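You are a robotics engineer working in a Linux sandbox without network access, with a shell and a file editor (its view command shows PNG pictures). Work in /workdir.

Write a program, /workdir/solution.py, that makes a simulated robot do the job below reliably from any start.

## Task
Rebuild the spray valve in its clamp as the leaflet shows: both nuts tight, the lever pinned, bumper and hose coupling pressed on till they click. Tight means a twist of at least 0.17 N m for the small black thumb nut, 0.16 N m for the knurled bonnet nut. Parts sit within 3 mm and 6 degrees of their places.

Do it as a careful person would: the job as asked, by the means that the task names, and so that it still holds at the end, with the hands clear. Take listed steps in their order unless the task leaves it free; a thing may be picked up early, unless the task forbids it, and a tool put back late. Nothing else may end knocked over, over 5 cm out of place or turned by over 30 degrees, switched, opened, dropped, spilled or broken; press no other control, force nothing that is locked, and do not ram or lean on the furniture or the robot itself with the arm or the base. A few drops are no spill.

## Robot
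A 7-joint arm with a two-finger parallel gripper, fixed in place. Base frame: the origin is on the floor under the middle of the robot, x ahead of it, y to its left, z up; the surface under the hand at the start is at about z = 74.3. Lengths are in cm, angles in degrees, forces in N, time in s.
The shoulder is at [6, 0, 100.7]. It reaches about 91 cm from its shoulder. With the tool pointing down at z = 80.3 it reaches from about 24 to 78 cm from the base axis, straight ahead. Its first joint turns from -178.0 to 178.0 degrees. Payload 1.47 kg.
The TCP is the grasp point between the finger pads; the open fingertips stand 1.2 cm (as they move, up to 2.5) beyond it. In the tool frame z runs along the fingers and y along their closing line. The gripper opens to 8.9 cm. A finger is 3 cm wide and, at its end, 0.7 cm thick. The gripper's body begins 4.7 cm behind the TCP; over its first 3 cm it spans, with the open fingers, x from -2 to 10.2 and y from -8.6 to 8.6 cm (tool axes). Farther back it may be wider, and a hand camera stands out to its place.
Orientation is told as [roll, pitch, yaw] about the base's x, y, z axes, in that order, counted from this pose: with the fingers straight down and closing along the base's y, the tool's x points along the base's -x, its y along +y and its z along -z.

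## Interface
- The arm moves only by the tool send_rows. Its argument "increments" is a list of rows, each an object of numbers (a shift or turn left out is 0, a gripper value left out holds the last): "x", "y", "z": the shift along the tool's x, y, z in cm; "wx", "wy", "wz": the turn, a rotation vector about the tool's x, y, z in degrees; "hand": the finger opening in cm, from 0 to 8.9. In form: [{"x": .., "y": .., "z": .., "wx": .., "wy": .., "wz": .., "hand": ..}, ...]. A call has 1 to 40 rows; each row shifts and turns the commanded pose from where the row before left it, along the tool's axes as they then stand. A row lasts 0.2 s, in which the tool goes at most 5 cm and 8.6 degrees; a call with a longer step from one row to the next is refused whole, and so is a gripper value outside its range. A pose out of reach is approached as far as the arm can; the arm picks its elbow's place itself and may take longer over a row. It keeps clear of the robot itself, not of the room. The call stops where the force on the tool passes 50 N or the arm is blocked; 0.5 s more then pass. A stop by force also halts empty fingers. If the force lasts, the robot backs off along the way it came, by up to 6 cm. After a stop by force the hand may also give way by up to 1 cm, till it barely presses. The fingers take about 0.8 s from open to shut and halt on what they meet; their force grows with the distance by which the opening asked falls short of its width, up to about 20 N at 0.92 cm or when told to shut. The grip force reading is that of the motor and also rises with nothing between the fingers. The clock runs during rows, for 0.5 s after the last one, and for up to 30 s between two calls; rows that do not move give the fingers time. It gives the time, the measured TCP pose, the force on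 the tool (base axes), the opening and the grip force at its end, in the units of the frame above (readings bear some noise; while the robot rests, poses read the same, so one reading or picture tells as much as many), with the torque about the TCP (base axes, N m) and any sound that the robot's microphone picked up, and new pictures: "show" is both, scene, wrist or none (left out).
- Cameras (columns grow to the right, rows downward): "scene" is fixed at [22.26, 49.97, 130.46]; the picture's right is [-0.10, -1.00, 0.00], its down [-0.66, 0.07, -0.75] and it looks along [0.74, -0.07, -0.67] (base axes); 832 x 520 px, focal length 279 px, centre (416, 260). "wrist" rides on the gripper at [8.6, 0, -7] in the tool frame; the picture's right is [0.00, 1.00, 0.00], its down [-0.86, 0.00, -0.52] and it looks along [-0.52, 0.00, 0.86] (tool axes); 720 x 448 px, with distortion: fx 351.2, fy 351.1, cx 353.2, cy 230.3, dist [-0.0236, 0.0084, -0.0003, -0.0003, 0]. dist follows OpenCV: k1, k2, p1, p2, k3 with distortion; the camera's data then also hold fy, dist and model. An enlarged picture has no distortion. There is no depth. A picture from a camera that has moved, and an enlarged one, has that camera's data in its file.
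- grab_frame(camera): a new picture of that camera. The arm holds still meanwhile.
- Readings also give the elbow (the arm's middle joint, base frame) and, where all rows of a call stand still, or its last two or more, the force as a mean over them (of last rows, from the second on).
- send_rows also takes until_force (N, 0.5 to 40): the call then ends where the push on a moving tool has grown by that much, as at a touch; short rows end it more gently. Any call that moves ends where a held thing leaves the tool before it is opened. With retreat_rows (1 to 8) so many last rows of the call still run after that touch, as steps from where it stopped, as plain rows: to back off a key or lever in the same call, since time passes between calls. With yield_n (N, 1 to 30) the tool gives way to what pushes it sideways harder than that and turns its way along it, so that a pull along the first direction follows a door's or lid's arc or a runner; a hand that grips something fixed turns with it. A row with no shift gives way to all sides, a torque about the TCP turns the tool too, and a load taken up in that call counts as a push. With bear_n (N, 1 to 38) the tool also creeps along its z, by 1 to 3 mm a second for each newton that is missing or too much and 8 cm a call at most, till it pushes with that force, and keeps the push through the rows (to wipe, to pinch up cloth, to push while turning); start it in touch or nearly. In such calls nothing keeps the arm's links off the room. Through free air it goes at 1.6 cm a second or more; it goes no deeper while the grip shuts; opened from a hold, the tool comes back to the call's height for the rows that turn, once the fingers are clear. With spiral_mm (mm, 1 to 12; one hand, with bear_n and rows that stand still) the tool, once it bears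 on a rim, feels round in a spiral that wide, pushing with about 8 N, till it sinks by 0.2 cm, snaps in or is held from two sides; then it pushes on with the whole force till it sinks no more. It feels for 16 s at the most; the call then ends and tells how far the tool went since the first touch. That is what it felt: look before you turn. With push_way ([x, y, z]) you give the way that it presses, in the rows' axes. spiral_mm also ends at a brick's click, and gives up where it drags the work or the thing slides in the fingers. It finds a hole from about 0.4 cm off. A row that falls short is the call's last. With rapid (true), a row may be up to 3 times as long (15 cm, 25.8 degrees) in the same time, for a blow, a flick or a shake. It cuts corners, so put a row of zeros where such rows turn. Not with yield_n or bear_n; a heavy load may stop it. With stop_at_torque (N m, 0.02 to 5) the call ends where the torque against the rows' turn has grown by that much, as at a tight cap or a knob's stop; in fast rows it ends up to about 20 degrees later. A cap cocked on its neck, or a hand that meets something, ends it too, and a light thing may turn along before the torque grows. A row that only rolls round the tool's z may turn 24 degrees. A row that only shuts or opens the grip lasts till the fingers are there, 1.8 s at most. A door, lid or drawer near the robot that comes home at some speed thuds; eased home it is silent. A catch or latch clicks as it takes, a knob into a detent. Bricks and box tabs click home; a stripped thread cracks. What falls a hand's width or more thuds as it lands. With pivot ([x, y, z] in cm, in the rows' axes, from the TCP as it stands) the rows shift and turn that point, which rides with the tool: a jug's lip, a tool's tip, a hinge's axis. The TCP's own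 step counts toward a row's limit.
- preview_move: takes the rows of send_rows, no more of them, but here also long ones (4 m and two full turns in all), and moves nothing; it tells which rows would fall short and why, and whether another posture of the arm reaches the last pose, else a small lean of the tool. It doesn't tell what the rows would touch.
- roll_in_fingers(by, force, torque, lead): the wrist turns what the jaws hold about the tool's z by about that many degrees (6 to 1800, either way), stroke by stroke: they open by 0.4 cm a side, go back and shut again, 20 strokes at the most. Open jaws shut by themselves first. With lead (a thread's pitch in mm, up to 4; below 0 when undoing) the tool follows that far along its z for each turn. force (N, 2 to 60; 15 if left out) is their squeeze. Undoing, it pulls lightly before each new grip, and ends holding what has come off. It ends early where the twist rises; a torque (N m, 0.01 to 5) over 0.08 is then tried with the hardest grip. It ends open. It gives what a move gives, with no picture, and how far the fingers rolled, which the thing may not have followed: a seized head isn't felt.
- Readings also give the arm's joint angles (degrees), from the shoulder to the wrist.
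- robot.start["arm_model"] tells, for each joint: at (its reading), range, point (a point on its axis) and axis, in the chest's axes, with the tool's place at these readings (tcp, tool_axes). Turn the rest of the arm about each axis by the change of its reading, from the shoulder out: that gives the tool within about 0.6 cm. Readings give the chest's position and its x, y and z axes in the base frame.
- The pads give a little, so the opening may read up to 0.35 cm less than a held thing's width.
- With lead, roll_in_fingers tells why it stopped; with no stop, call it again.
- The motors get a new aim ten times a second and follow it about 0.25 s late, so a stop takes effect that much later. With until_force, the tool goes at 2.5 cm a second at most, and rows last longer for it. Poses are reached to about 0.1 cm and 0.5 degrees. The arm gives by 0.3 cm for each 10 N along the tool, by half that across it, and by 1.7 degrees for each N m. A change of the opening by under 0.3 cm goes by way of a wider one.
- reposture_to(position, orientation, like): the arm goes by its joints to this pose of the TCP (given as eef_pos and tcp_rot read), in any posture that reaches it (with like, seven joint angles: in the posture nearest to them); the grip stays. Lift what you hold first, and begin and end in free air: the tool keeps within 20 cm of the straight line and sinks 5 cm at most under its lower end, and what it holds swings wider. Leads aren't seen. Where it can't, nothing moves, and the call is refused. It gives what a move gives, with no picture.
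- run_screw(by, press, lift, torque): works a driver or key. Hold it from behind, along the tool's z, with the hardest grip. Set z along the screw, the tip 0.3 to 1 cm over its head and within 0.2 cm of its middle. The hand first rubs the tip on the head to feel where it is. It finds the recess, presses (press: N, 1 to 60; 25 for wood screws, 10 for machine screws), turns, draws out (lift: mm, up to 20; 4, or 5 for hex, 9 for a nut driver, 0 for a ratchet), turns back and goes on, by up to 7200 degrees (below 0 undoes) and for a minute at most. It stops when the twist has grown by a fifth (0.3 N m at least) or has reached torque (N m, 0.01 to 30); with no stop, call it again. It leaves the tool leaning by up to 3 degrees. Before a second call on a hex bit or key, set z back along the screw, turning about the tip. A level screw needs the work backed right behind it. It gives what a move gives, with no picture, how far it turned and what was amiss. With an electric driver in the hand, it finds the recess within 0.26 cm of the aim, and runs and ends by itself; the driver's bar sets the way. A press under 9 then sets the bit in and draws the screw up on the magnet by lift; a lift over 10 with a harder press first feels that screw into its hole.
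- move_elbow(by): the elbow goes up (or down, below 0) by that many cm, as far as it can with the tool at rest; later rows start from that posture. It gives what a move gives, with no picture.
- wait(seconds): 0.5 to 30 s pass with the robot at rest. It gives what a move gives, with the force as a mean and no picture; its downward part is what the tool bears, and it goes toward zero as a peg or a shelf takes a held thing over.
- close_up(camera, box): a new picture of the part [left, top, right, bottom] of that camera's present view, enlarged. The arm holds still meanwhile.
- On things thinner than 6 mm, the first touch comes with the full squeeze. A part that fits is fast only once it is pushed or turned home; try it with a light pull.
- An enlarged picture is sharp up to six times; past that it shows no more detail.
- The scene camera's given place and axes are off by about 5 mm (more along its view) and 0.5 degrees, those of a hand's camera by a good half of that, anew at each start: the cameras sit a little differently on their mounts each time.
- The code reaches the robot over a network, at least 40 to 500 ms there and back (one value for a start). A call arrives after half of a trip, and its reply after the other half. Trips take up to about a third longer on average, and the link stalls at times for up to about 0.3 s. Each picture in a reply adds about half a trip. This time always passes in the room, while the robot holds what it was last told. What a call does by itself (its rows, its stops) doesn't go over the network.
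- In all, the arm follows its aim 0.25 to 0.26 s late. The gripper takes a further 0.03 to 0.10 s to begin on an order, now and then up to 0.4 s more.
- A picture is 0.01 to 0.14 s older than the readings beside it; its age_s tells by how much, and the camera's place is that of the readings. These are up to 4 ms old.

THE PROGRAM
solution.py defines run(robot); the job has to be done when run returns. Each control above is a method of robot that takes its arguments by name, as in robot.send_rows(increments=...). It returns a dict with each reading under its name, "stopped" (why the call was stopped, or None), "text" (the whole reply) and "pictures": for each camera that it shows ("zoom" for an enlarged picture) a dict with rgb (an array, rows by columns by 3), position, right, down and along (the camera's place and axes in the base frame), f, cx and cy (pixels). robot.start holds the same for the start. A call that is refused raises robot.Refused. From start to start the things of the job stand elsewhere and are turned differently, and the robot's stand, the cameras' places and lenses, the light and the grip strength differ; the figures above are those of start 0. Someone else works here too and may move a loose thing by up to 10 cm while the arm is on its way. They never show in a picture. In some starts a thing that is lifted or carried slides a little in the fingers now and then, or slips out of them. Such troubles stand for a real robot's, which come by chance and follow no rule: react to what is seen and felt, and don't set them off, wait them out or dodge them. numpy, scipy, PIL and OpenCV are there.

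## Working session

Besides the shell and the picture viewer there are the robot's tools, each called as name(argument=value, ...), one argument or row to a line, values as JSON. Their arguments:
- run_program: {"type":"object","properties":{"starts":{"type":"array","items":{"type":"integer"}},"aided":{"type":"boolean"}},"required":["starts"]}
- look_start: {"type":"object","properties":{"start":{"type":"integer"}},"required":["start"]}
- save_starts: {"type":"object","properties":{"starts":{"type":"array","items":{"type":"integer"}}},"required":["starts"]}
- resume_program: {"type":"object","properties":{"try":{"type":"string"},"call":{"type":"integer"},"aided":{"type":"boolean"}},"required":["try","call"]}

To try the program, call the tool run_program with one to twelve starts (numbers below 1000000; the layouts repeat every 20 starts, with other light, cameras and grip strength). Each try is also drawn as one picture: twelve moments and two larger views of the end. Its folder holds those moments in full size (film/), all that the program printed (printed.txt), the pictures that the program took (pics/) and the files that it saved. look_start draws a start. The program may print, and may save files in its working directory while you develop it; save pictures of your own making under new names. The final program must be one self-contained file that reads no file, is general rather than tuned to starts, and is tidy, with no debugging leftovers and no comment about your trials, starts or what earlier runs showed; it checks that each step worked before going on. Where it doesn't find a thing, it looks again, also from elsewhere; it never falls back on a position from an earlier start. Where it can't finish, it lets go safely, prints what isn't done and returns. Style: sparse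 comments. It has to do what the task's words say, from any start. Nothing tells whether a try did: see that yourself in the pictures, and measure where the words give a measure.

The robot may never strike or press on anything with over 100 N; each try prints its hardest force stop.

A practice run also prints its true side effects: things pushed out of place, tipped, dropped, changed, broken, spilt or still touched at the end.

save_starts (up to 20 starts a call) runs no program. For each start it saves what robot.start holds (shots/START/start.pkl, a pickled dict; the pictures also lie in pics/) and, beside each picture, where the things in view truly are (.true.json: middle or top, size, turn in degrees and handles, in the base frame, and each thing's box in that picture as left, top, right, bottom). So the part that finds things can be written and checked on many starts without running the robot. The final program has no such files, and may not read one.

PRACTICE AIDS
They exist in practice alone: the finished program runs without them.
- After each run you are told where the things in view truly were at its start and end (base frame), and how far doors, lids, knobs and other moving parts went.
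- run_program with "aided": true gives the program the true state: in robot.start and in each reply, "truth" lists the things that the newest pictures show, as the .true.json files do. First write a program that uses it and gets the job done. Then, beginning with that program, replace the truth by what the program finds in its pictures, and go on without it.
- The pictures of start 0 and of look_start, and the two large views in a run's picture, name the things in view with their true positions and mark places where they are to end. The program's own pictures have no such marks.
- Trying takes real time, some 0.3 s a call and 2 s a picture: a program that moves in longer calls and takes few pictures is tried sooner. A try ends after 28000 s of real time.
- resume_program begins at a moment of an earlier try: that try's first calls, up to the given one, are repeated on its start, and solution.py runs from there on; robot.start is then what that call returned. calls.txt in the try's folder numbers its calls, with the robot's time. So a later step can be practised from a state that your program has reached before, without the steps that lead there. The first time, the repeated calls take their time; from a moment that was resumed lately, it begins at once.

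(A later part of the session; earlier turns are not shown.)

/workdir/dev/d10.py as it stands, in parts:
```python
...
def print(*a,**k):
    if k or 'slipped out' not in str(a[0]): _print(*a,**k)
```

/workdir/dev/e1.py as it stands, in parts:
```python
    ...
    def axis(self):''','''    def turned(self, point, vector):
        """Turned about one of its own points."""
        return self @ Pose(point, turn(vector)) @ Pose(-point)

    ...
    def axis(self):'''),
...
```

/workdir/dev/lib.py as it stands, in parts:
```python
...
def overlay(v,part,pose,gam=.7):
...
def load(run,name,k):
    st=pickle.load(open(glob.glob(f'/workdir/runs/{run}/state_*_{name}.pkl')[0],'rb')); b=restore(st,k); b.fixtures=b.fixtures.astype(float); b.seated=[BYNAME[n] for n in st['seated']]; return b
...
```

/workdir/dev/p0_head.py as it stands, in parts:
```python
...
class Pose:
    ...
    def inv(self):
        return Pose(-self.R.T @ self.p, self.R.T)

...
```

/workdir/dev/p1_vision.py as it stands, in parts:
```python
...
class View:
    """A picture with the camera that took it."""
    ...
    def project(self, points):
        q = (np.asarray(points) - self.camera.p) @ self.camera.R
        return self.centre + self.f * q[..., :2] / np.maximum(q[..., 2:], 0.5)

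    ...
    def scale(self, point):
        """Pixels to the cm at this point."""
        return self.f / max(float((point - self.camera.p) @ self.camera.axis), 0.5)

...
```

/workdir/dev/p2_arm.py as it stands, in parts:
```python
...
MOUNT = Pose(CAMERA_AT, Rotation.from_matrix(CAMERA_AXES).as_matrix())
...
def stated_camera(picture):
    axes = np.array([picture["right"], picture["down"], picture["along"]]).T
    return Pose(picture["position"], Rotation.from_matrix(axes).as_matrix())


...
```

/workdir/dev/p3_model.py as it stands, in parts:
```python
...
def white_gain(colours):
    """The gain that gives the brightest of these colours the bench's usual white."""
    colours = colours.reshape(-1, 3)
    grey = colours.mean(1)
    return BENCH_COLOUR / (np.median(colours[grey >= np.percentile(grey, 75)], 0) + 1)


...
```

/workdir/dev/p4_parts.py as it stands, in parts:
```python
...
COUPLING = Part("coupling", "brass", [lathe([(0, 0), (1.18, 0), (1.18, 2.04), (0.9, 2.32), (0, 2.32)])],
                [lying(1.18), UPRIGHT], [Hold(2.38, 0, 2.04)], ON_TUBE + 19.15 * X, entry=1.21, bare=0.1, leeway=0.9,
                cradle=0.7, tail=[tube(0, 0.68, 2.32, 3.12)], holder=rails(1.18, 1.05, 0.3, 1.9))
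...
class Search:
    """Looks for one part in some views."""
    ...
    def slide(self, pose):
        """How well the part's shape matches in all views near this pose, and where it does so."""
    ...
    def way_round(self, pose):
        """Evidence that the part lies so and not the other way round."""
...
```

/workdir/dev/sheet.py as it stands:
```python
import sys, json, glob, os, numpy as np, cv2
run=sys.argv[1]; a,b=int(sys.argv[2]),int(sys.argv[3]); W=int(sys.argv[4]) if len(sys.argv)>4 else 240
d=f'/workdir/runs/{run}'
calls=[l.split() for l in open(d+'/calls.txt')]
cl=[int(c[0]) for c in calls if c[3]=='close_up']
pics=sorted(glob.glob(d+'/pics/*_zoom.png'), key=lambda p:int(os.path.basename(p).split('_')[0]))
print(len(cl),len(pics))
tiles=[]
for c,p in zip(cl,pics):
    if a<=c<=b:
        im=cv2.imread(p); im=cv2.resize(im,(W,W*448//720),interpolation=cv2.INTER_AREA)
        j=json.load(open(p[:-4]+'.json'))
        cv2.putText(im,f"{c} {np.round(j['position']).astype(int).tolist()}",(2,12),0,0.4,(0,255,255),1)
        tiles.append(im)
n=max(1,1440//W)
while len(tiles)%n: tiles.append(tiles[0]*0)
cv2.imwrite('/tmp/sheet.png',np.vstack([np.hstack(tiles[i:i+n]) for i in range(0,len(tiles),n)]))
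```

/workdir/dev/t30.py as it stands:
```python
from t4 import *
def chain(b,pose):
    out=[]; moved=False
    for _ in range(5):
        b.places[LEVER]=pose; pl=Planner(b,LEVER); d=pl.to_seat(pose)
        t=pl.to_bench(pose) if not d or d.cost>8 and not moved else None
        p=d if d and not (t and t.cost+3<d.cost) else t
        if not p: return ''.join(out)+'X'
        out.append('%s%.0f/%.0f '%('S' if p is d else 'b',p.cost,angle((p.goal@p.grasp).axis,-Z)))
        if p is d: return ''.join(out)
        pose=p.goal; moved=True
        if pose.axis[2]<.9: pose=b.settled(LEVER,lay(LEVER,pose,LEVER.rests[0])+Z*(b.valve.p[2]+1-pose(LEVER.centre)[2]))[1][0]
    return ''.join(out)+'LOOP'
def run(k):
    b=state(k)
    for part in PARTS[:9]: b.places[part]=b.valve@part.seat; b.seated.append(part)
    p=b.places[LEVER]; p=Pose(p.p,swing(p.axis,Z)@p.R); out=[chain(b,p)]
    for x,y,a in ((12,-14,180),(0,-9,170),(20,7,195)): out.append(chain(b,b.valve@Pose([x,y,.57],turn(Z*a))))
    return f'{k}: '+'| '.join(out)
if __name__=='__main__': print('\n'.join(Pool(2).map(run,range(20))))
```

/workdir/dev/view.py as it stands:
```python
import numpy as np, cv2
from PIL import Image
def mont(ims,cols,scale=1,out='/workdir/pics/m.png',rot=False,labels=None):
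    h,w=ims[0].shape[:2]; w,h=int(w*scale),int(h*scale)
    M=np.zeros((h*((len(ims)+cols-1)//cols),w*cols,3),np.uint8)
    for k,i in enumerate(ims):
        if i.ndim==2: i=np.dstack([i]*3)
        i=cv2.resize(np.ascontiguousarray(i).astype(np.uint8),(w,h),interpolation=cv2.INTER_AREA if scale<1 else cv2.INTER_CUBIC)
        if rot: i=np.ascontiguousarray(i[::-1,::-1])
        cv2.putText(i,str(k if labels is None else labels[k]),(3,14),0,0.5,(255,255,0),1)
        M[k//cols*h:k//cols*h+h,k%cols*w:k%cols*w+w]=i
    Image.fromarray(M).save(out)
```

View /tmp/sheet.png

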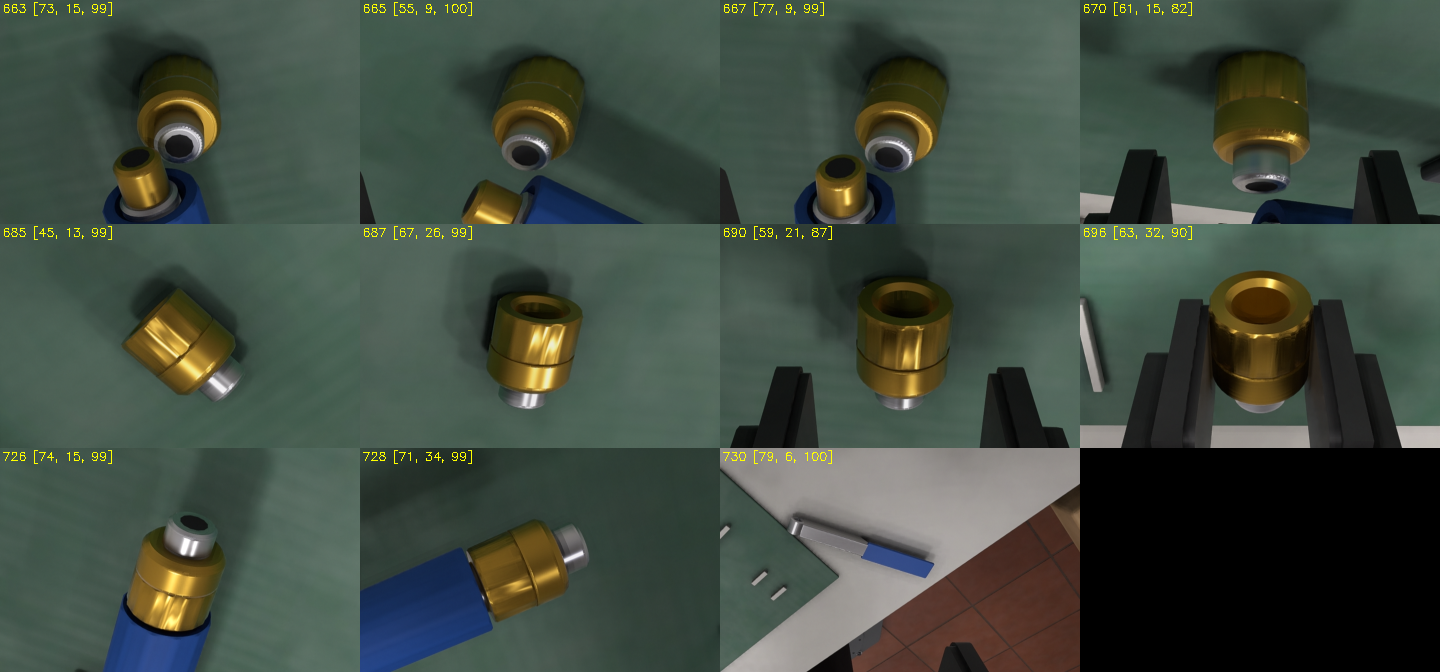

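```bash
cd /workdir; python3 - <<'EOF'
import json, glob, os, numpy as np
d='/workdir/runs/055_start52715'
calls=[l.split() for l in open(d+'/calls.txt')]
cl=[int(c[0]) for c in calls if c[3]=='close_up']
pics=sorted(glob.glob(d+'/pics/*_zoom.json'), key=lambda p:int(os.path.basename(p).split('_')[0]))
m=dict(zip(cl,pics)); t0=0; out=[]
for c in calls:
    n=int(c[0]); t=float(c[1])
    if 388<=n<=402 or 522<=n<=545 or n>=724:
        s=f"{n}:{c[3][:4]}:{t-t0:.1f}"
        if n in m: s+=str(np.round(json.load(open(m[n]))['position']).astype(int).tolist())+os.path.basename(m[n])[:3]
        out.append(s)
    t0=t
print(' '.join(out))
EOF
python3 dev/sheet.py 055_start52715 730 780 280; sed -n 1,60p dev/t31.py; cat dev/lib.py
```

```text
388:clos:0.1[68, 11, 99]433 389:repo:2.0 390:send:6.7 391:clos:0.1[75, 20, 86]436 392:send:1.8 393:send:1.4 394:send:1.2 395:send:2.3 396:send:1.2 397:send:1.1 398:repo:1.6 399:send:2.4 400:clos:0.0[74, 15, 99]446 401:repo:1.8 402:clos:0.1[71, 34, 100]448 522:clos:0.0[55, 10, 99]571 523:repo:6.5 524:send:6.7 525:clos:0.1[76, 22, 86]574 526:send:2.2 527:send:1.4 528:send:1.2 529:send:1.0 530:send:1.1 531:send:1.3 532:send:1.2 533:send:1.4 534:send:1.6 535:repo:1.2 536:send:2.2 537:clos:0.1[74, 15, 99]586 538:repo:1.9 539:clos:0.1[71, 34, 100]588 540:repo:1.6 541:clos:0.0[73, 15, 99]590 542:repo:2.7 543:send:1.6 544:clos:0.1[53, 21, 99]593 545:send:1.6 724:repo:3.6 725:send:2.2 726:clos:0.0[74, 15, 99]780 727:repo:1.6 728:clos:0.0[71, 34, 99]782 729:repo:1.5 730:clos:0.1[79, 6, 100]784 731:repo:2.4 732:clos:0.0[58, 12, 100]786 733:repo:2.1 734:send:7.3 735:clos:0.0[70, 12, 86]789 736:send:1.7 737:send:1.4 738:send:1.3 739:send:5.6 740:send:1.4 741:clos:0.1[53, 42, 98]795 742:send:1.4 743:send:1.0 744:send:1.0 745:send:3.0 746:send:1.2 747:send:2.2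 748:send:1.2 749:send:1.4 750:send:1.3 751:repo:1.2 752:send:2.1 753:clos:0.1[51, 32, 99]807 754:repo:2.0 755:clos:0.1[66, 37, 100]809 756:repo:2.2 757:clos:0.1[42, 17, 100]811 758:repo:4.5 759:clos:0.1[57, 2, 99]813 760:repo:3.7 761:send:6.7 762:clos:0.1[62, 22, 87]817 763:send:1.6 764:send:1.4 765:send:2.4 766:send:1.2 767:send:3.7 768:send:1.4 769:clos:0.1[58, 40, 95]824 770:send:1.2 771:send:1.0 772:send:4.4 773:send:1.2 774:send:1.3 775:send:1.3 776:repo:3.2 777:send:2.2 778:clos:0.1[49, 27, 99]833 779:repo:5.1 780:clos:0.1[43, 37, 99]835
208 208
from t30 import *
from t28 import bench_for
for k,r in ((9,'041_start1009'),(14,'054_start1014')):
  for src in ('st','run'):
    b=state(k) if src=='st' else bench_for(r,LEVER)
    if src=='st':
        for part in PARTS[:9]: b.places[part]=b.valve@part.seat; b.seated.append(part)
    p=b.places[LEVER]; p=Pose(p.p,swing(p.axis,Z)@p.R); q=b.settled(LEVER,p)[1][-1]
    for pose in (p,q):
      o=[]
      for lean in (20,180):
        LEVER.lean=lean; o.append(chain(b,pose))
      b.places[LEVER]=pose
      print(k,src,b.valve.inv()(pose.p).round(2),o,'stroke',bool(Planner(b,LEVER).stroke(pose)))
import pickle,sys,glob,json
for _f in sorted(glob.glob('/workdir/dev/p[0-9]_*.py')): exec(compile(open(_f).read(),_f,'exec'))
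from view import mont
np.set_printoptions(precision=3,suppress=True,linewidth=170)
def unpack(d):
    if 'png' in d: d=dict(d,rgb=cv2.imdecode(np.frombuffer(d['png'],np.uint8),1))
    return View(d,Pose(*d['cam']),Pose(*d['tool']),d['opening'],d['bal'],d.get('distance',28))
def show(view,items=(),gam=.8,crop=None):
    im=(255*(view.rgb.clip(0,255)/255.)**gam).astype(np.uint8)
    for meshes,pose in items:
        pts,_=outline(view,meshes,pose,np.zeros(im.shape[:2],np.uint8))
        for q in view.project(pose(pts)):
            cv2.circle(im,(int(q[0]*16),int(q[1]*16)),18,(255,0,255),-1,cv2.LINE_AA,4)
    return im
def survey(k):
    d=pickle.load(open(sorted(glob.glob(f'/workdir/runs/01[34]_start{k}/survey.pkl'))[-1],'rb'))
    return Pose(*d['valve'])+-0.15*Z,[unpack(dict(v,bal=v['bal']*np.array([74/62,1,84/76]))) for v in d['views']],d
def truths(k):
    th={}
    for c in ('scene','wrist'):
        for t in json.load(open(f'/workdir/shots/{k}/pics/000_{c}.true.json'))['things']: th[t['name']]=t
    return th
NAMES=dict(zip(PARTS,['face gasket','spray face','small black thumb nut','rubber bumper','valve spring','valve stem','knurled bonnet nut','grip sleeve','hose coupling','squeeze lever','pivot pin']))
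def tcentre(part,pose):
    p=np.concatenate([m.points for m in part.meshes]); return pose((p.min(0)+p.max(0))/2)
def mkbench(k):
    class Rb: start=pickle.load(open(f'/workdir/shots/{k}/start.pkl','rb'))
    b=Bench(Arm(Rb)); b.valve,b.views,d=survey(k); b.arm.level=b.valve.p[2]; b.map_bench(); return b
BYNAME={p.name:p for p in PARTS}
def restore(st,k=0):
    class Rb: start=pickle.load(open(f'/workdir/shots/{k%20}/start.pkl','rb'))
    b=Bench(Arm(Rb)); b.valve=Pose(*st['valve']); b.arm.level=b.valve.p[2]; b.mat,b.front,b.fixtures=st['mat'],st['front'],st['fix']
    b.places={BYNAME[n]:Pose(*q) for n,q in st['places'].items()}; b.views=[unpack(v) for v in st.get('views',[])]
    b.holders={p:lay(p,q,p.rests[0]) for p,q in b.places.items() if p.holder and p.name not in st.get('seated',[])}; return b
def notes(run):
    out=[]
    for fn in sorted(glob.glob(f'/workdir/runs/{run}/notes.pkl')):
        with open(fn,'rb') as f:
            while True:
                try: out.append(dict(pickle.load(f),run=fn.split('/')[-2]))
                except EOFError: break
    return out
def overlay(v,part,pose,gam=.7):
    im=(255*(v.rgb.clip(0,255)/255.)**gam).astype(np.uint8)
    for meshes,col in ((part.shown,(255,0,255)),(part.tail,(0,255,255))):
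        if not meshes: continue
        pts,_=outline(v,meshes,pose,v.hand_mask())
        for q in v.project(pose(pts)): cv2.circle(im,(int(q[0]*16),int(q[1]*16)),20,col,-1,cv2.LINE_AA,4)
    cs,_=cv2.findContours(v.hand_mask(),cv2.RETR_EXTERNAL,cv2.CHAIN_APPROX_NONE)
    for c in cs:
        for q in c[::8,0]: cv2.circle(im,tuple(int(a) for a in q),1,(255,255,0),-1)
    return im
def load(run,name,k):
    st=pickle.load(open(glob.glob(f'/workdir/runs/{run}/state_*_{name}.pkl')[0],'rb')); b=restore(st,k); b.fixtures=b.fixtures.astype(float); b.seated=[BYNAME[n] for n in st['seated']]; return b
def desc(b,p):
    if not p: return None
    a=p.start@p.grasp
    return 'cost %.1f tilts %.0f %.0f'%(p.cost,angle(a.axis,-Z),angle((p.goal@p.grasp).axis,-Z)),b.valve.inv()(a.p).round(1),(a.axis@b.valve.R).round(2),(a.R[:,0]@b.valve.R).round(2),round(b.arm.strain(a),2)
```

View /tmp/sheet.png

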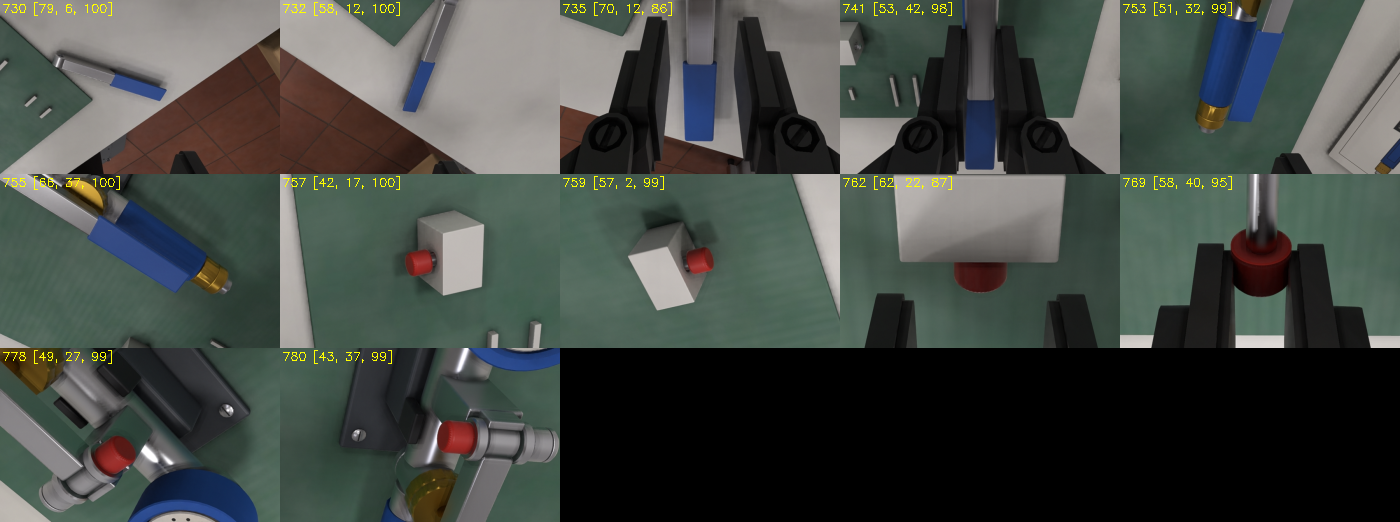

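```bash
cd /workdir; cat dev/t28.py dev/t30.py; cat dev/p1_vision.py
```

```text
from lib import *
import os
def bench_for(run,part):
    k=int(run.split('start')[1]); src=run if glob.glob(f'/workdir/runs/{run}/state_*_pin.pkl') else '050_start31407'
    st=pickle.load(open(glob.glob(f'/workdir/runs/{src}/state_*_{part.name.replace(" ","")}.pkl')[0],'rb'))
    b=restore(st,k); b.fixtures=b.fixtures.astype(float); b.seated=[BYNAME[n] for n in st['seated']]; return b
if __name__=='__main__':
    ims=[]
    for run in ['053_start31407']+sorted(os.path.basename(r) for r in glob.glob('/workdir/runs/041_*')+glob.glob('/workdir/runs/050_*')):
        for n in notes(run):
            if n['tag']=='inspect' and n['part']=='pin':
                b=bench_for(run,PIN); vs=[unpack(v) for v in n['views']]; S=Search(vs,PIN,b)
                sc,fit=S.fits(True,[Pose(*n['guess'])])[0]
                print(run,'was %.2f now %.2f'%(n['q'],sc),'slide %.2f q %.2f L %.1f way %.2f'%(S.slide(fit.pose)[0],fit.quality,fit.length,S.way_round(fit.pose)),[tuple(np.round(match(v,s,PIN,fit.pose,.4)[:2],2).tolist()) for v,s in zip(vs,S.sight(fit.pose)[2])])
                if n['q']<.505 and len(ims)<12:
                    for v,c in zip(vs,S.coloured):
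                        im=overlay(v,PIN,fit.pose); cs,_=cv2.findContours(np.uint8(c),cv2.RETR_LIST,cv2.CHAIN_APPROX_NONE); cv2.drawContours(im,cs,-1,(0,255,0),1)
                        u=v.project(fit.pose(PIN.centre)); s=300/(5*v.scale(fit.pose.p))
                        ims.append(cv2.warpAffine(im,np.array([[s,0,150-s*u[0]],[0,s,150-s*u[1]]]),(300,300)))
    ims+= [ims[0]*0]*(-len(ims)%4)
    cv2.imwrite('/tmp/a.png',np.vstack([np.hstack(ims[i:i+4]) for i in range(0,len(ims),4)])[...,::-1])
from t4 import *
def chain(b,pose):
    out=[]; moved=False
    for _ in range(5):
        b.places[LEVER]=pose; pl=Planner(b,LEVER); d=pl.to_seat(pose)
        t=pl.to_bench(pose) if not d or d.cost>8 and not moved else None
        p=d if d and not (t and t.cost+3<d.cost) else t
        if not p: return ''.join(out)+'X'
        out.append('%s%.0f/%.0f '%('S' if p is d else 'b',p.cost,angle((p.goal@p.grasp).axis,-Z)))
        if p is d: return ''.join(out)
        pose=p.goal; moved=True
        if pose.axis[2]<.9: pose=b.settled(LEVER,lay(LEVER,pose,LEVER.rests[0])+Z*(b.valve.p[2]+1-pose(LEVER.centre)[2]))[1][0]
    return ''.join(out)+'LOOP'
def run(k):
    b=state(k)
    for part in PARTS[:9]: b.places[part]=b.valve@part.seat; b.seated.append(part)
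    p=b.places[LEVER]; p=Pose(p.p,swing(p.axis,Z)@p.R); out=[chain(b,p)]
    for x,y,a in ((12,-14,180),(0,-9,170),(20,7,195)): out.append(chain(b,b.valve@Pose([x,y,.57],turn(Z*a))))
    return f'{k}: '+'| '.join(out)
if __name__=='__main__': print('\n'.join(Pool(2).map(run,range(20))))
# ---------------------------------------------------------------- pictures

class View:
    """A picture with the camera that took it."""

    def __init__(self, picture, camera, tool=None, opening=None, balance=1.0, distance=28.0):
        self.rgb = picture["rgb"].astype(np.float32) * np.float32(balance)
        self.camera, self.tool, self.opening = camera, tool, opening
        self.f = picture["f"]
        self.density = self.f / distance
        self.centre = np.array([picture["cx"], picture["cy"]]) - 0.5
        self.size = np.array(self.rgb.shape[1::-1])
        self.cache = {}

    def project(self, points):
        q = (np.asarray(points) - self.camera.p) @ self.camera.R
        return self.centre + self.f * q[..., :2] / np.maximum(q[..., 2:], 0.5)

    def ray(self, pixels):
        q = (np.asarray(pixels, float) - self.centre) / self.f
        return np.concatenate([q, np.ones(q.shape[:-1] + (1,))], -1) @ self.camera.R.T

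    def on_level(self, pixels, z):
        d = self.ray(pixels)
        return self.camera.p + d * ((z - self.camera.p[2]) / np.minimum(d[..., 2:], -1e-3))

    def scale(self, point):
        """Pixels to the cm at this point."""
        return self.f / max(float((point - self.camera.p) @ self.camera.axis), 0.5)

    def inside(self, pixels, border=0):
        return ((pixels >= border) & (pixels <= self.size - 1 - border)).all(-1)

    def mask(self, meshes, pose=Pose()):
        mask = np.zeros(self.size[::-1], np.uint8)
        for mesh in meshes:
            points = pose(mesh.points)
            ahead = (points - self.camera.p) @ self.camera.axis > 0.5
            seen = ((pose.inv()(self.camera.p) - mesh.middles) * mesh.normals).sum(1) > 0
            pixels = np.round(np.clip(self.project(points), -8000, 8000) * 8).astype(np.int32)
            for quad in pixels[mesh.quads[seen & ahead[mesh.quads].all(1)]]:
                cv2.fillConvexPoly(mask, quad, 1, shift=3)
        return mask

    def window(self, image, point, half):
        """The geometry of a coarse square cut-out round the point, and that cut-out of the image."""
        cut, shrink = copy(self), min(1.0, 16 / self.scale(point))
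        side = 2 * int(half * shrink * self.scale(point)) + 1
        corner = np.round(shrink * self.project(point)) - side // 2
        cut.f, cut.centre, cut.size = shrink * self.f, shrink * self.centre - corner, np.array([side, side])
        return cut, cv2.warpAffine(image, np.c_[shrink * np.eye(2), -corner], (side, side))

    def hand_mask(self):
        if "hand" not in self.cache:
            meshes = [] if self.tool is None else hand_meshes(self.opening)
            self.cache["hand"] = self.mask(meshes, self.tool)
        return self.cache["hand"]

    def hidden(self, blockers):
        if self.cache.get("blockers") is not blockers:
            self.cache.update(blockers=blockers, hidden=self.hand_mask() | self.mask(blockers))
        return self.cache["hidden"]

    def recoloured(self, gain):
        self.rgb, self.cache = self.rgb * np.float32(gain), {}
        return self

    def disc(self, width):
        size = max(3, int(width * self.density) // 2 * 2 + 1)
        return cv2.getStructuringElement(cv2.MORPH_ELLIPSE, (size, size))

    def colour(self, name):
        """A map that is high where the picture has this colour or texture."""
        if name not in self.cache:
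            r, g, b = cv2.split(cv2.GaussianBlur(self.rgb, (0, 0), 0.8))
            total = r + g + b + 25
            self.cache[name] = {
                "red": lambda: (r - 1.25 * np.maximum(g, b)) / total,
                "blue": lambda: (b - np.maximum(g, r)) / total,
                "brass": lambda: (np.minimum(r, g) - b) / total,
                "green": lambda: (g - (0.75 * r + 0.25 * b)) / total,
                "black": lambda: 0.3 * np.log(100 / (g + 12)) - 3 * np.maximum(
                    (np.ptp([r, g, b], axis=0) - 4) / total - 0.02, 0),
                "white": lambda: 0.3 * np.log((np.minimum(r, b) + 12) / 140) - np.ptp([r, g, b], axis=0) / total,
                "steel": lambda: np.dstack([0.25 * np.log(total), 2 * (g - r) / total, 2 * (g - b) / total]),
                "dotted": self.dotted,
                "coil": lambda: self.coil(total),
                "wire": lambda: self.wire(total),
            }[name]()
        return self.cache[name]

    def dotted(self):
        grey = cv2.GaussianBlur(self.rgb.mean(2), (0, 0), max(0.5, 0.03 * self.density))
        ground = cv2.morphologyEx(grey, cv2.MORPH_CLOSE, self.disc(0.4))
        depth = (ground - grey) / (ground + 10) * (ground > 110)
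        return cv2.dilate(depth, self.disc(0.55))

    def coil(self, total):
        dx, dy = (cv2.Sobel(np.log(total), -1, *order) / 8 for order in ((1, 0), (0, 1)))
        xx, xy, yy = (cv2.GaussianBlur(m, (0, 0), 0.22 * self.density) for m in (dx * dx, dx * dy, dy * dy))
        tangle = np.sqrt(np.maximum((xx + yy) / 2 - np.hypot((xx - yy) / 2, xy), 0))
        return tangle - np.maximum(0.45 * cv2.dilate(tangle, self.disc(1.6)) - 0.02, 0)

    def wire(self, total):
        slope = np.hypot(*(cv2.Sobel(np.log(total), -1, *order) / 8 for order in ((1, 0), (0, 1))))
        slope = cv2.morphologyEx(slope, cv2.MORPH_CLOSE, self.disc(0.3))
        return 0.12 * np.log(cv2.morphologyEx(slope, cv2.MORPH_OPEN, self.disc(0.5)) + 0.01)


def sample(image, pixels):
    pixels = np.asarray(pixels, np.float32)
    grid = pixels.reshape(-1, pixels.shape[-2], 2)
    values = cv2.remap(image, grid[..., 0], grid[..., 1], cv2.INTER_LINEAR, borderMode=cv2.BORDER_REPLICATE)
    return values.reshape(pixels.shape[:-1] + image.shape[2:])


def grow(mask, pixels):
    size = 2 * int(round(pixels)) + 1
    return cv2.dilate(mask.astype(np.uint8), np.ones((size, size), np.uint8))


def outline(view, meshes, pose, hidden):
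    """Model points on the visible outline, with outward normals in the picture."""
    eye = pose.inv()(view.camera.p)
    rims = [mesh.rim(eye, 0.1) for mesh in meshes]
    points, ways = (np.concatenate(part) for part in zip(*rims))
    pixels = view.project(pose(points))
    normals = unit((view.project(pose(points + 0.01 * ways)) - pixels) @ [[0, 1], [-1, 0]])
    if not len(points):
        return points, normals
    mask = view.mask(meshes, pose)
    side = 1.0 * sample(mask, pixels - 2 * normals) - sample(mask, pixels + 2 * normals)
    keep = (abs(side) > 0.8) & view.inside(pixels, 3) & (sample(hidden, pixels) == 0)
    return points[keep], (normals * np.sign(side)[:, None])[keep]


def find_edges(image, pixels, normals, reach):
    """Offset along each normal to the best edge within reach, and that edge's strength."""
    steps = np.arange(-int(reach) - 3, int(reach) + 4, dtype=float)
    profile = sample(image, pixels[:, None] + steps[None, :, None] * normals[:, None])
    fall = (profile[:, :-4] + profile[:, 1:-3] - profile[:, 3:-1] - profile[:, 4:]) / 2
    if fall.ndim == 3:
        fall = np.linalg.norm(fall, axis=2)
    steps = steps[2:-2]
    best = (fall * np.exp(-0.5 * (steps / reach) ** 2))[:, 1:-1].argmax(1) + 1
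    a, b, c = (fall[np.arange(len(best)), best + k] for k in (-1, 0, 1))
    offset = steps[best] + np.clip(0.5 * (a - c) / np.minimum(a - 2 * b + c, -1e-6), -1, 1)
    return offset, np.where(b >= np.maximum(a, c), b, 0)


def dot_offsets(view, rings, pose):
    """Like outline and find_edges, for small dots that lie on rings (radius, height)."""
    if "dots" not in view.cache:
        view.cache["dots"] = dark_spots(view, pose.p, 0.075)
    spots, (radii, heights) = view.cache["dots"], np.array(rings).T
    eye, rays = pose.inv()(view.camera.p), view.ray(spots) @ pose.R
    hits = (eye + rays * (heights[0] - eye[2]) / rays[:, 2:]) * [1, 1, 0]
    gaps = abs(np.linalg.norm(hits, axis=1)[:, None] - radii)
    near = gaps.min(1) < 0.3
    points = (unit(hits) * radii[gaps.argmin(1), None] + heights[0] * Z)[near]
    pixels = view.project(pose(points))
    normals = unit((view.project(pose(points + 0.01 * np.cross(Z, points))) - pixels) @ [[0, 1], [-1, 0]])
    offset = ((spots[near] - pixels) * normals).sum(1)
    return tuple(np.repeat(a, 3, 0) for a in (points, normals, offset, np.ones(len(points))))


@dataclass
class Fit:
    pose: Pose
    quality: float = 0.0        # the share of the outline in sight that lies on edges
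    length: float = 0.0         # how much of the outline is in sight
    guise: object = None        # the model that was fitted


def fit_outline(views, looks, pose, slack, reach=0.3, blockers=()):
    """Moves a model, within the slack (cm and degrees, its own axes), onto its edges in the views.

    looks lists (colour, meshes, meshes that may hide them); blockers are fixed things in the way.
    A seventh unknown lets all edges lie a little outside or inside the model.
    """
    slack, prior = np.maximum(np.r_[slack, 0.015], 1e-4), pose
    hidden = [grow(view.hidden(blockers), 0.04 * view.scale(pose.p) + 1) for view in views]
    steps = np.diag([0.01] * 3 + [0.1] * 3)
    fit = Fit(pose)
    for span in [s for s in (0.8, 0.55, 0.4, 0.3, 0.22, 0.15, 0.1, 0.06, 0.05) if s <= reach]:
        rows, offsets, strengths = [], [], []
        for view, covered in zip(views, hidden):
            scale = view.scale(pose.p)
            for colour, meshes, others in looks:
                cover = covered | grow(view.mask(others, pose), 2) if others else covered
                if colour == "dots":
                    points, normals, offset, strength = dot_offsets(view, meshes, pose)
                else:
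                    points, normals = outline(view, meshes, pose, cover)
                if len(points) < 4:
                    continue
                pixels = view.project(pose(points))
                if colour != "dots":
                    offset, strength = find_edges(view.colour(colour), pixels, normals, max(span * scale, 2.5))
                slopes = [((view.project(pose.nudged(d)(points)) - pixels) * normals).sum(1) / d.sum() for d in steps]
                rows.append(np.c_[np.stack(slopes, 1) / scale, np.full(len(points), colour != "dots")])
                offsets.append(offset / scale)
                strengths.append(strength)
        if not rows:
            return Fit(pose)
        J, offset, strength = np.concatenate(rows), np.concatenate(offsets), np.concatenate(strengths)
        trust = np.clip((strength - 0.02) / 0.06, 0, 1)
        gap = pose.inv() @ prior
        pull, change = np.r_[gap.p, turn_of(gap.R), 0], np.zeros(7)
        noise = 0.03 + 0.15 * span
        for width in (span, span / 2, span / 3, span / 4):
            weight = trust / (1 + ((offset - J @ change) / max(width, 0.015)) ** 2) ** 2 / noise ** 2
            H = (J.T * weight) @ J + np.diag(slack ** -2)
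            change = np.linalg.solve(H, (J.T * weight) @ offset + pull / slack ** 2)
        pose = pose.nudged(change)
        good = (abs(offset - J @ change) < 0.025 + 0.7 / scale) & (trust > 0.3)
        fit = Fit(pose, float(good.mean()), 0.1 * len(good))
    return fit


def blobs(mask, smallest=4):
    """Pixel coordinates of each connected patch."""
    count, labels, stats, _ = cv2.connectedComponentsWithStats(mask.astype(np.uint8))
    for k in range(1, count):
        x, y, w, h, area = stats[k]
        if area >= smallest:
            yield np.argwhere(labels[y:y + h, x:x + w] == k)[:, ::-1] + [x, y]


def dark_spots(view, near, radius):
    """Centres of round dark spots of about this radius."""
    size = radius * view.scale(near)
    red = cv2.GaussianBlur(view.rgb[..., 0], (0, 0), max(0.5, size / 8))
    disc = cv2.getStructuringElement(cv2.MORPH_ELLIPSE, (2 * int(1.5 * size + 1) + 1,) * 2)
    ground = cv2.morphologyEx(red, cv2.MORPH_CLOSE, disc)
    depth = (ground - red) / (ground + 10)
    spots = []
    for pixels in blobs(depth > 0.33, max(4, 0.9 * size ** 2)):
        spread = np.sqrt(np.maximum(np.linalg.eigvalsh(np.cov(pixels.T)), 1e-3)) * 2
        if 0.75 < spread[1] / size < 1.45 and len(pixels) > 0.93 * np.pi * spread.prod():
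            spots.append(np.average(pixels, 0, np.minimum(depth[pixels[:, 1], pixels[:, 0]] - 0.3, 0.15)))
    return np.array(spots).reshape(-1, 2)
```

```bash
cd /workdir; cat dev/t4.py | head -40; ls runs | grep -E "start(15|[0-9]*[02468]15|[0-9]*[13579]5)$" ; ls runs/*/state_*coupling.pkl | head -30; cat dev/dbg.py; nproc
```

```text
from lib import *
import time,os
from multiprocessing import Pool
cv2.setNumThreads(1)
def state(k):
    f=f'/workdir/dev/st/{k}.pkl'
    if not os.path.exists(f):
        b=mkbench(k); b.take_stock()
        pickle.dump(dict(valve=(b.valve.p,b.valve.R),mat=b.mat,front=b.front,fix=b.fixtures,places={p.name:(q.p,q.R) for p,q in b.places.items()}),open(f,'wb'))
    return restore(pickle.load(open(f,'rb')),k)
def run(k):
    b=state(k); out=[]; t=time.time()
    for part in PARTS:
        if part not in b.places: out.append('none'); continue
        pose=b.places[part]
        if part is not GASKET:
            ax=pose.axis if abs(pose.axis[2])<.5 else Z
            pose=Pose(pose.p,swing(pose.axis,unit(flat(ax)) if ax is not Z else Z)@pose.R)
        pl=Planner(b,part); p=pl.to_seat(pose); tag=''
        if p is None or p.cost>9: tag='R%.0f:'%(p.cost if p else 99); p=pl.to_bench(pose)
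        if p is not None and norm(pl.way_out(p))>0 and part is not PIN: tag+='W%.0f:'%norm(pl.way_out(p))
        if p is None: out.append(part.name[:6]+' X')
        else:
            a,g=p.start@p.grasp,p.goal@p.grasp
            out.append(tag+f'{p.cost:.1f}'+(f'({part.name[:6]} {angle(a.axis,-Z):.0f}/{angle(g.axis,-Z):.0f})' if angle(a.axis,-Z)+angle(g.axis,-Z)>25 or p.cost>4 or tag else ''))
        b.places[part]=b.valve@part.seat; b.seated.append(part)
    return f'{k}: '+' '.join(out)+f' t{time.time()-t:.1f}'
if __name__=='__main__':
    os.makedirs('st',exist_ok=True)
    print('\n'.join(Pool(2).map(run,range(20))))
014_start15
015_start15
017_start15
020_start15
031_start15
048_start2015
055_start52715
runs/021_start7/state_276_coupling.pkl
runs/024_start7/state_294_coupling.pkl
runs/025_start0/state_295_coupling.pkl
runs/025_start1/state_294_coupling.pkl
runs/025_start11/state_297_coupling.pkl
runs/025_start12/state_358_coupling.pkl
runs/025_start2/state_314_coupling.pkl
runs/025_start3/state_444_coupling.pkl
runs/025_start5/state_277_coupling.pkl
runs/025_start6/state_403_coupling.pkl
runs/025_start8/state_293_coupling.pkl
runs/025_start9/state_304_coupling.pkl
runs/028_start12/state_356_coupling.pkl
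runs/028_start14/state_345_coupling.pkl
runs/028_start3/state_329_coupling.pkl
runs/028_start6/state_327_coupling.pkl
runs/028_start9/state_368_coupling.pkl
runs/031_start10/state_324_coupling.pkl
runs/031_start13/state_385_coupling.pkl
runs/031_start15/state_308_coupling.pkl
runs/031_start16/state_317_coupling.pkl
runs/031_start17/state_340_coupling.pkl
runs/031_start18/state_325_coupling.pkl
runs/031_start19/state_314_coupling.pkl
runs/031_start4/state_285_coupling.pkl
runs/036_start12/state_699_coupling.pkl
runs/036_start12/state_714_dropcoupling.pkl
runs/036_start8/state_743_coupling.pkl
runs/036_start8/state_756_dropcoupling.pkl
runs/037_start205/state_1085_coupling.pkl
import pickle, re
np.set_printoptions(precision=2, suppress=True, linewidth=200)
_log = open('log.txt', 'w')
N = [0]; TRUTH = {}; FRAME = [Pose()]
def LOG(*a):
    print(*a, file=_log, flush=True)
_call = Arm.call
def _logged(self, name, **a):
    reply = _call(self, name, **a)
    N[0] += 1
    for t in reply.get('truth') or []: TRUTH[t['name']] = t
    if 'eef_pos' in reply:
        q = FRAME[0].inv() @ self.pose
        yaw, tilt = yaw_of(q.R), tilt_of(q.R)
        opts = {k: (np.round(v, 2).tolist() if k != 'increments' else len(v)) for k, v in a.items() if k != 'show'}
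        extra = {k: v for k, v in reply.items() if k not in ('stopped','text','time','eef_pos','tcp_rot','contact_force','moment','grip_width','gripper_force','joint angles','elbow','chest position','chest axes','pictures','truth') and 'joints allow' not in k}
        LOG(N[0], reply['time'], name[:4], str(opts).replace("'increments': ", '').replace("'", ''), q.p, round(yaw, 1), tilt[:2].round(1), 'F', (self.force @ FRAME[0].R).round(1), 'Mz', reply['moment'][2], 'w', self.opening, reply['gripper_force'], np.round(reply['joint angles']).astype(int).tolist(), self.stopped or '', extra or '')
    else:
        LOG(N[0], name)
    return reply
Arm.call = _logged
def pack(v, bal):
    return dict(png=cv2.imencode('.png',(v.rgb/bal).round().clip(0,255).astype(np.uint8))[1].tobytes(), distance=v.f/v.density, f=v.f, cx=v.centre[0]+.5, cy=v.centre[1]+.5, cam=(v.camera.p,v.camera.R), tool=(v.tool.p,v.tool.R), opening=v.opening, bal=bal)
import sys
_fit_part=fit_part
def fit_part(views, part, guess, *a, **k):
    fit=_fit_part(views, part, guess, *a, **k)
    tag=sys._getframe(1).f_code.co_name
    if tag in ('pick','measure'):
        d=guess.inv()@fit.pose; t=TRUTH.get(TNAMES[part]); c=tc(part,fit.pose)
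        LOG('  #',tag,part.name,'q%.2f L%.1f'%(fit.quality,fit.length),guess.R.T@(fit.pose(part.centre)-guess(part.centre)),turn_of(d.R).round(1),'true-fit',t and guess.R.T@(t['centre']-c-[0,0,.14]), t and {k:v for k,v in t.items() if k not in('name','centre','size','box','yaw','foot_top_z')} or '')
        with open('notes.pkl','ab') as f: pickle.dump(dict(tag=tag,n=N[0],part=part.name,views=[pack(v,BAL[0].balance) for v in views],fit=(fit.pose.p,fit.pose.R),q=fit.quality,guess=(guess.p,guess.R),truth=dict(TRUTH),valve=(FRAME[0].p,FRAME[0].R)),f)
    return fit
def tc(part,pose):
    p=np.concatenate([m.points for m in part.meshes]); return pose((p.min(0)+p.max(0))/2)
_short=Hand.short_of
def _s(self,goal):
    s=_short(self,goal)
    if LASTN[0]!=N[0]: LOG('  # short',self.part.name,round(s,2),'side',(goal.inv()@self.arm.pose)(self.held.p)[:2],'F',(self.arm.force@goal.R).round(1))
    LASTN[0]=N[0]; return s
LASTN=[0]; Hand.short_of=_s
_pick=Hand.pick
def _p(self,part,plan,way):
    a,g=plan.start@plan.grasp,plan.goal@plan.grasp
    LOG('  # plan',part.name,'cost %.1f'%plan.cost,'at',FRAME[0].inv()(plan.start.p),'ax',plan.start.axis@FRAME[0].R,'tilts %.0f %.0f'%(angle(a.axis,-Z),angle(g.axis,-Z)),'grasp',plan.grasp.p,'way',way@FRAME[0].R)
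    return _pick(self,part,plan,way)
Hand.pick=_p
_sl=Hand.slide
def _s2(self,part,a,b):
    LOG('  # plan stroke',part.name,FRAME[0].inv()(a.p),'by',(b.p-a.p)@FRAME[0].R,'axis',a.axis@FRAME[0].R); return _sl(self,part,a,b)
Hand.slide=_s2
TNAMES=dict(zip(PARTS,['face gasket','spray face','small black thumb nut','rubber bumper','valve spring','valve stem','knurled bonnet nut','grip sleeve','hose coupling','squeeze lever','pivot pin']))
BAL=[None]
def save_state(job,tag):
    b,a=job.bench,job.arm
    pickle.dump(dict(n=N[0],valve=(b.valve.p,b.valve.R),mat=b.mat,front=b.front,fix=b.fixtures.astype(np.float32),places={p.name:(q.p,q.R) for p,q in b.places.items()},
        seated=[p.name for p in b.seated],holders2={p.name:(q.p,q.R) for p,q in b.holders.items()},he=a.mount_error,bal=a.balance,off=a.offset(),shoulder=a.shoulder,part=None),open(f'state_{N[0]}_{tag}.pkl','wb'))
STATE=None
def begin(robot):
    if STATE is None:
        job=Job(robot); BAL[0]=job.arm; job.bench.find_valve(); FRAME[0]=job.bench.valve; job.bench.survey(); return job
    import base64,zlib
    st=pickle.loads(zlib.decompress(base64.b64decode(STATE))); by={p.name:p for p in PARTS}
    robot.start.setdefault('arm_model',dict(point=[[6.,0,0]]))
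    job=Job(robot); b,a=job.bench,job.arm; BAL[0]=a
    b.valve=FRAME[0]=Pose(*st['valve']); a.level=b.valve.p[2]; b.mat,b.front,b.fixtures=st['mat'],st['front'],st['fix'].astype(float)
    b.places={by[n]:Pose(*q) for n,q in st['places'].items()}; b.seated=[by[n] for n in st['seated']]; b.holders={by[n]:Pose(*q) for n,q in st.get('holders2',{}).items()}
    a.mount_error,a.balance,a.offsets,a.shoulder=st['he'],st['bal'],[st['off']],st['shoulder']; a.note(robot.start); N[0]=st['n']
    return job
def TR(part):
    t=TRUTH.get(TNAMES[part])
    return t and (FRAME[0].inv()(t['centre']).round(2).tolist(),{k:v for k,v in t.items() if k not in('name','centre','size','box','yaw','foot_top_z')})
_at=Bench.at_seat
def _a(self,part):
    views=[]; look=self.arm.look; fits=[]
    def lk(*a,**k): views.append(look(*a,**k)); return views[-1]
    global fit_part
    fp=fit_part
    def f(*a,**k): fits.append(fp(*a,**k)); return fits[-1]
    self.arm.look=lk; fit_part=f
    try: pose=_at(self,part)
    finally: del self.arm.look; fit_part=fp
    seat=self.valve@part.seat; g=seat.inv()@(pose or seat); t=TRUTH.get(TNAMES[part])
    LOG('  # at_seat',part.name,' '.join('%.2f/%.0f'%(f.quality,f.length) for f in fits[:5]),pose and (g(part.centre)-part.centre),pose and turn_of(g.R).round(1),'true',t and seat.R.T@(t['centre']-tc(part,seat)-[0,0,.14]),t and t.get('tilt'))
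    with open('notes.pkl','ab') as f: pickle.dump(dict(tag='at_seat',n=N[0],part=part.name,views=[pack(v,self.arm.balance) for v in views],fit=((pose or seat).p,(pose or seat).R),q=max([x.quality for x in fits],default=0),truth=dict(TRUTH),valve=(FRAME[0].p,FRAME[0].R)),f)
    return pose
Bench.at_seat=_a
_insp=Bench.inspect
def _i(self,part,guess,*a):
    views=[]; look=self.arm.look
    def lk(*a,**k): views.append(look(*a,**k)); return views[-1]
    self.arm.look=lk
    try: s,pose=_insp(self,part,guess,*a)
    finally: del self.arm.look
    t=TRUTH.get(TNAMES[part]); V=self.valve.inv()
    LOG('  # inspect',part.name,'guess',V(guess(part.centre)).round(1),'s%.2f'%s,pose and V(tc(part,pose)).round(2),pose and 'tilt %.0f'%angle(pose.axis,Z),'true',t and (V(t['centre'])-[0,0,.14]).round(2),t and t.get('tilt'))
    with open('notes.pkl','ab') as f: pickle.dump(dict(tag='inspect',n=N[0],part=part.name,views=[pack(v,self.arm.balance) for v in views],fit=((pose or guess).p,(pose or guess).R),guess=(guess.p,guess.R),q=s,truth=dict(TRUTH),valve=(FRAME[0].p,FRAME[0].R)),f)
    return s,pose
Bench.inspect=_i
_adv=Job.advance; SAVED=set()
def _ad(self,part):
    if part not in SAVED: SAVED.add(part); save_state(self,part.name.replace(' ','')); LOG('  # ==',part.name)
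    try: return _adv(self,part)
    except (Trouble,GiveUp) as e: LOG('  # TROUBLE',e); raise
Job.advance=_ad
_job=Job
def dev_run(robot):
    global Job
    job=begin(robot); job.bench.find_valve=job.bench.find_valve_done=lambda:None
    survey=job.bench.survey
    def once(*a):
        job.bench.survey=survey
    job.bench.survey=once
    Job=lambda r:job
    try: _run(robot)
    finally: Job=_job
    save_state(job,'end')
def safe_run(robot):
    import traceback
    try: dev_run(robot)
    except Exception as e: print('CRASH',repr(e),[(f.name,f.lineno) for f in traceback.extract_tb(e.__traceback__)][-6:])
_run=run; run=safe_run
2
```

```bash
cd /workdir/dev; cat > t32.py <<'EOF'
from lib import *
import os
def recorded(run):
    d=f'/workdir/runs/{run}'
    calls=[l.split() for l in open(d+'/calls.txt')]
    cl=[int(c[0]) for c in calls if c[3]=='close_up']
    pics=sorted(glob.glob(d+'/pics/*_zoom.json'), key=lambda p:int(os.path.basename(p).split('_')[0]))
    m=dict(zip(cl,pics))
    def view(n,bal=1.0,dist=25,opening=8.9):
        j=json.load(open(m[n])); j['rgb']=cv2.imread(m[n][:-5]+'.png')[...,::-1]
        c=stated_camera(j); return View(j,c,c@MOUNT.inv(),opening,bal,dist)
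    return view
view=recorded('055_start52715')
b=load('031_start15','coupling',15)
if __name__=='__main__':
    print(b.valve.p,b.arm.shoulder)
    bal=white_gain(view(437).rgb); print(bal)
    ims=[]
    for pair in ((386,388),(408,410),(412,414),(547,549),(665,667)):
        vs=[view(n,bal) for n in pair]; S=Search(vs,COUPLING,b)
        fits=S.fits(True)
        for sc,fit in fits[:3]:
            print(pair,'%.2f'%sc,b.valve.inv()(fit.pose(COUPLING.centre)).round(2),(fit.pose.axis@b.valve.R).round(2),'slide %.2f q %.2f L %.1f way %.2f'%(S.slide(fit.pose)[0],fit.quality,fit.length,S.way_round(fit.pose)))
        fit=fits[0][1]
        for v,c in zip(vs,S.coloured):
            im=overlay(v,COUPLING,fit.pose); cs,_=cv2.findContours(np.uint8(c),cv2.RETR_LIST,cv2.CHAIN_APPROX_NONE); cv2.drawContours(im,cs,-1,(0,255,0),1)
            u=v.project(fit.pose(COUPLING.centre)); s=300/(6*v.scale(fit.pose.p))
            ims.append(cv2.warpAffine(im,np.array([[s,0,150-s*u[0]],[0,s,150-s*u[1]]]),(300,300)))
    ims+= [ims[0]*0]*(-len(ims)%4)
    cv2.imwrite('/tmp/a.png',np.vstack([np.hstack(ims[i:i+4]) for i in range(0,len(ims),4)])[...,::-1])
EOF
python3 t32.py
```

```text
[52.647 42.108 74.161] [  6.01   0.   100.68]
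[1.114 1.123 1.127]
(386, 388) 0.58 [21.72 -0.55  1.77] [ 1.    0.06 -0.02] slide 0.70 q 0.55 L 24.2 way -0.22
(386, 388) 0.57 [21.72 -0.56  1.77] [ 1.    0.06 -0.02] slide 0.70 q 0.54 L 24.2 way -0.22
(386, 388) 0.49 [21.74 -0.56  1.78] [1.   0.07 0.03] slide 0.69 q 0.58 L 24.3 way -0.27
(408, 410) 0.31 [18.9  -0.35  2.35] [0.33 0.02 0.94] slide 0.68 q 0.31 L 19.3 way -0.40
(408, 410) 0.30 [18.54 -0.45  1.68] [0.98 0.18 0.01] slide 0.60 q 0.20 L 14.0 way -0.23
(408, 410) 0.29 [18.61  0.    1.82] [ 0.62  0.78 -0.07] slide 0.62 q 0.25 L 15.8 way -0.62
(412, 414) 0.45 [18.96 -0.16  2.06] [0.33 0.09 0.94] slide 0.75 q 0.49 L 20.9 way -0.40
(412, 414) 0.44 [18.96 -0.17  2.06] [0.36 0.07 0.93] slide 0.75 q 0.50 L 21.0 way -0.40
(412, 414) 0.42 [18.96 -0.17  2.06] [0.34 0.08 0.94] slide 0.75 q 0.50 L 21.0 way -0.40
(547, 549) 0.41 [19.39 -1.14  1.71] [ 0.01 -0.01  1.  ] slide 0.55 q 0.51 L 24.4 way -0.40
(547, 549) 0.34 [19.4  -1.14  1.71] [ 0.01 -0.02  1.  ] slide 0.54 q 0.51 L 24.3 way -0.40
(547, 549) 0.29 [19.46 -1.1   1.29] [0.96 0.26 0.05] slide 0.51 q 0.20 L 24.5 way -0.25
(665, 667) 0.40 [19.35 -1.14  1.67] [ 0.   -0.01  1.  ] slide 0.55 q 0.50 L 24.2 way -0.40
(665, 667) 0.34 [19.35 -1.14  1.67] [ 0.01 -0.01  1.  ] slide 0.55 q 0.50 L 24.3 way -0.40
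(665, 667) 0.29 [19.47 -1.12  1.32] [0.95 0.29 0.13] slide 0.49 q 0.20 L 24.5 way -0.27
```

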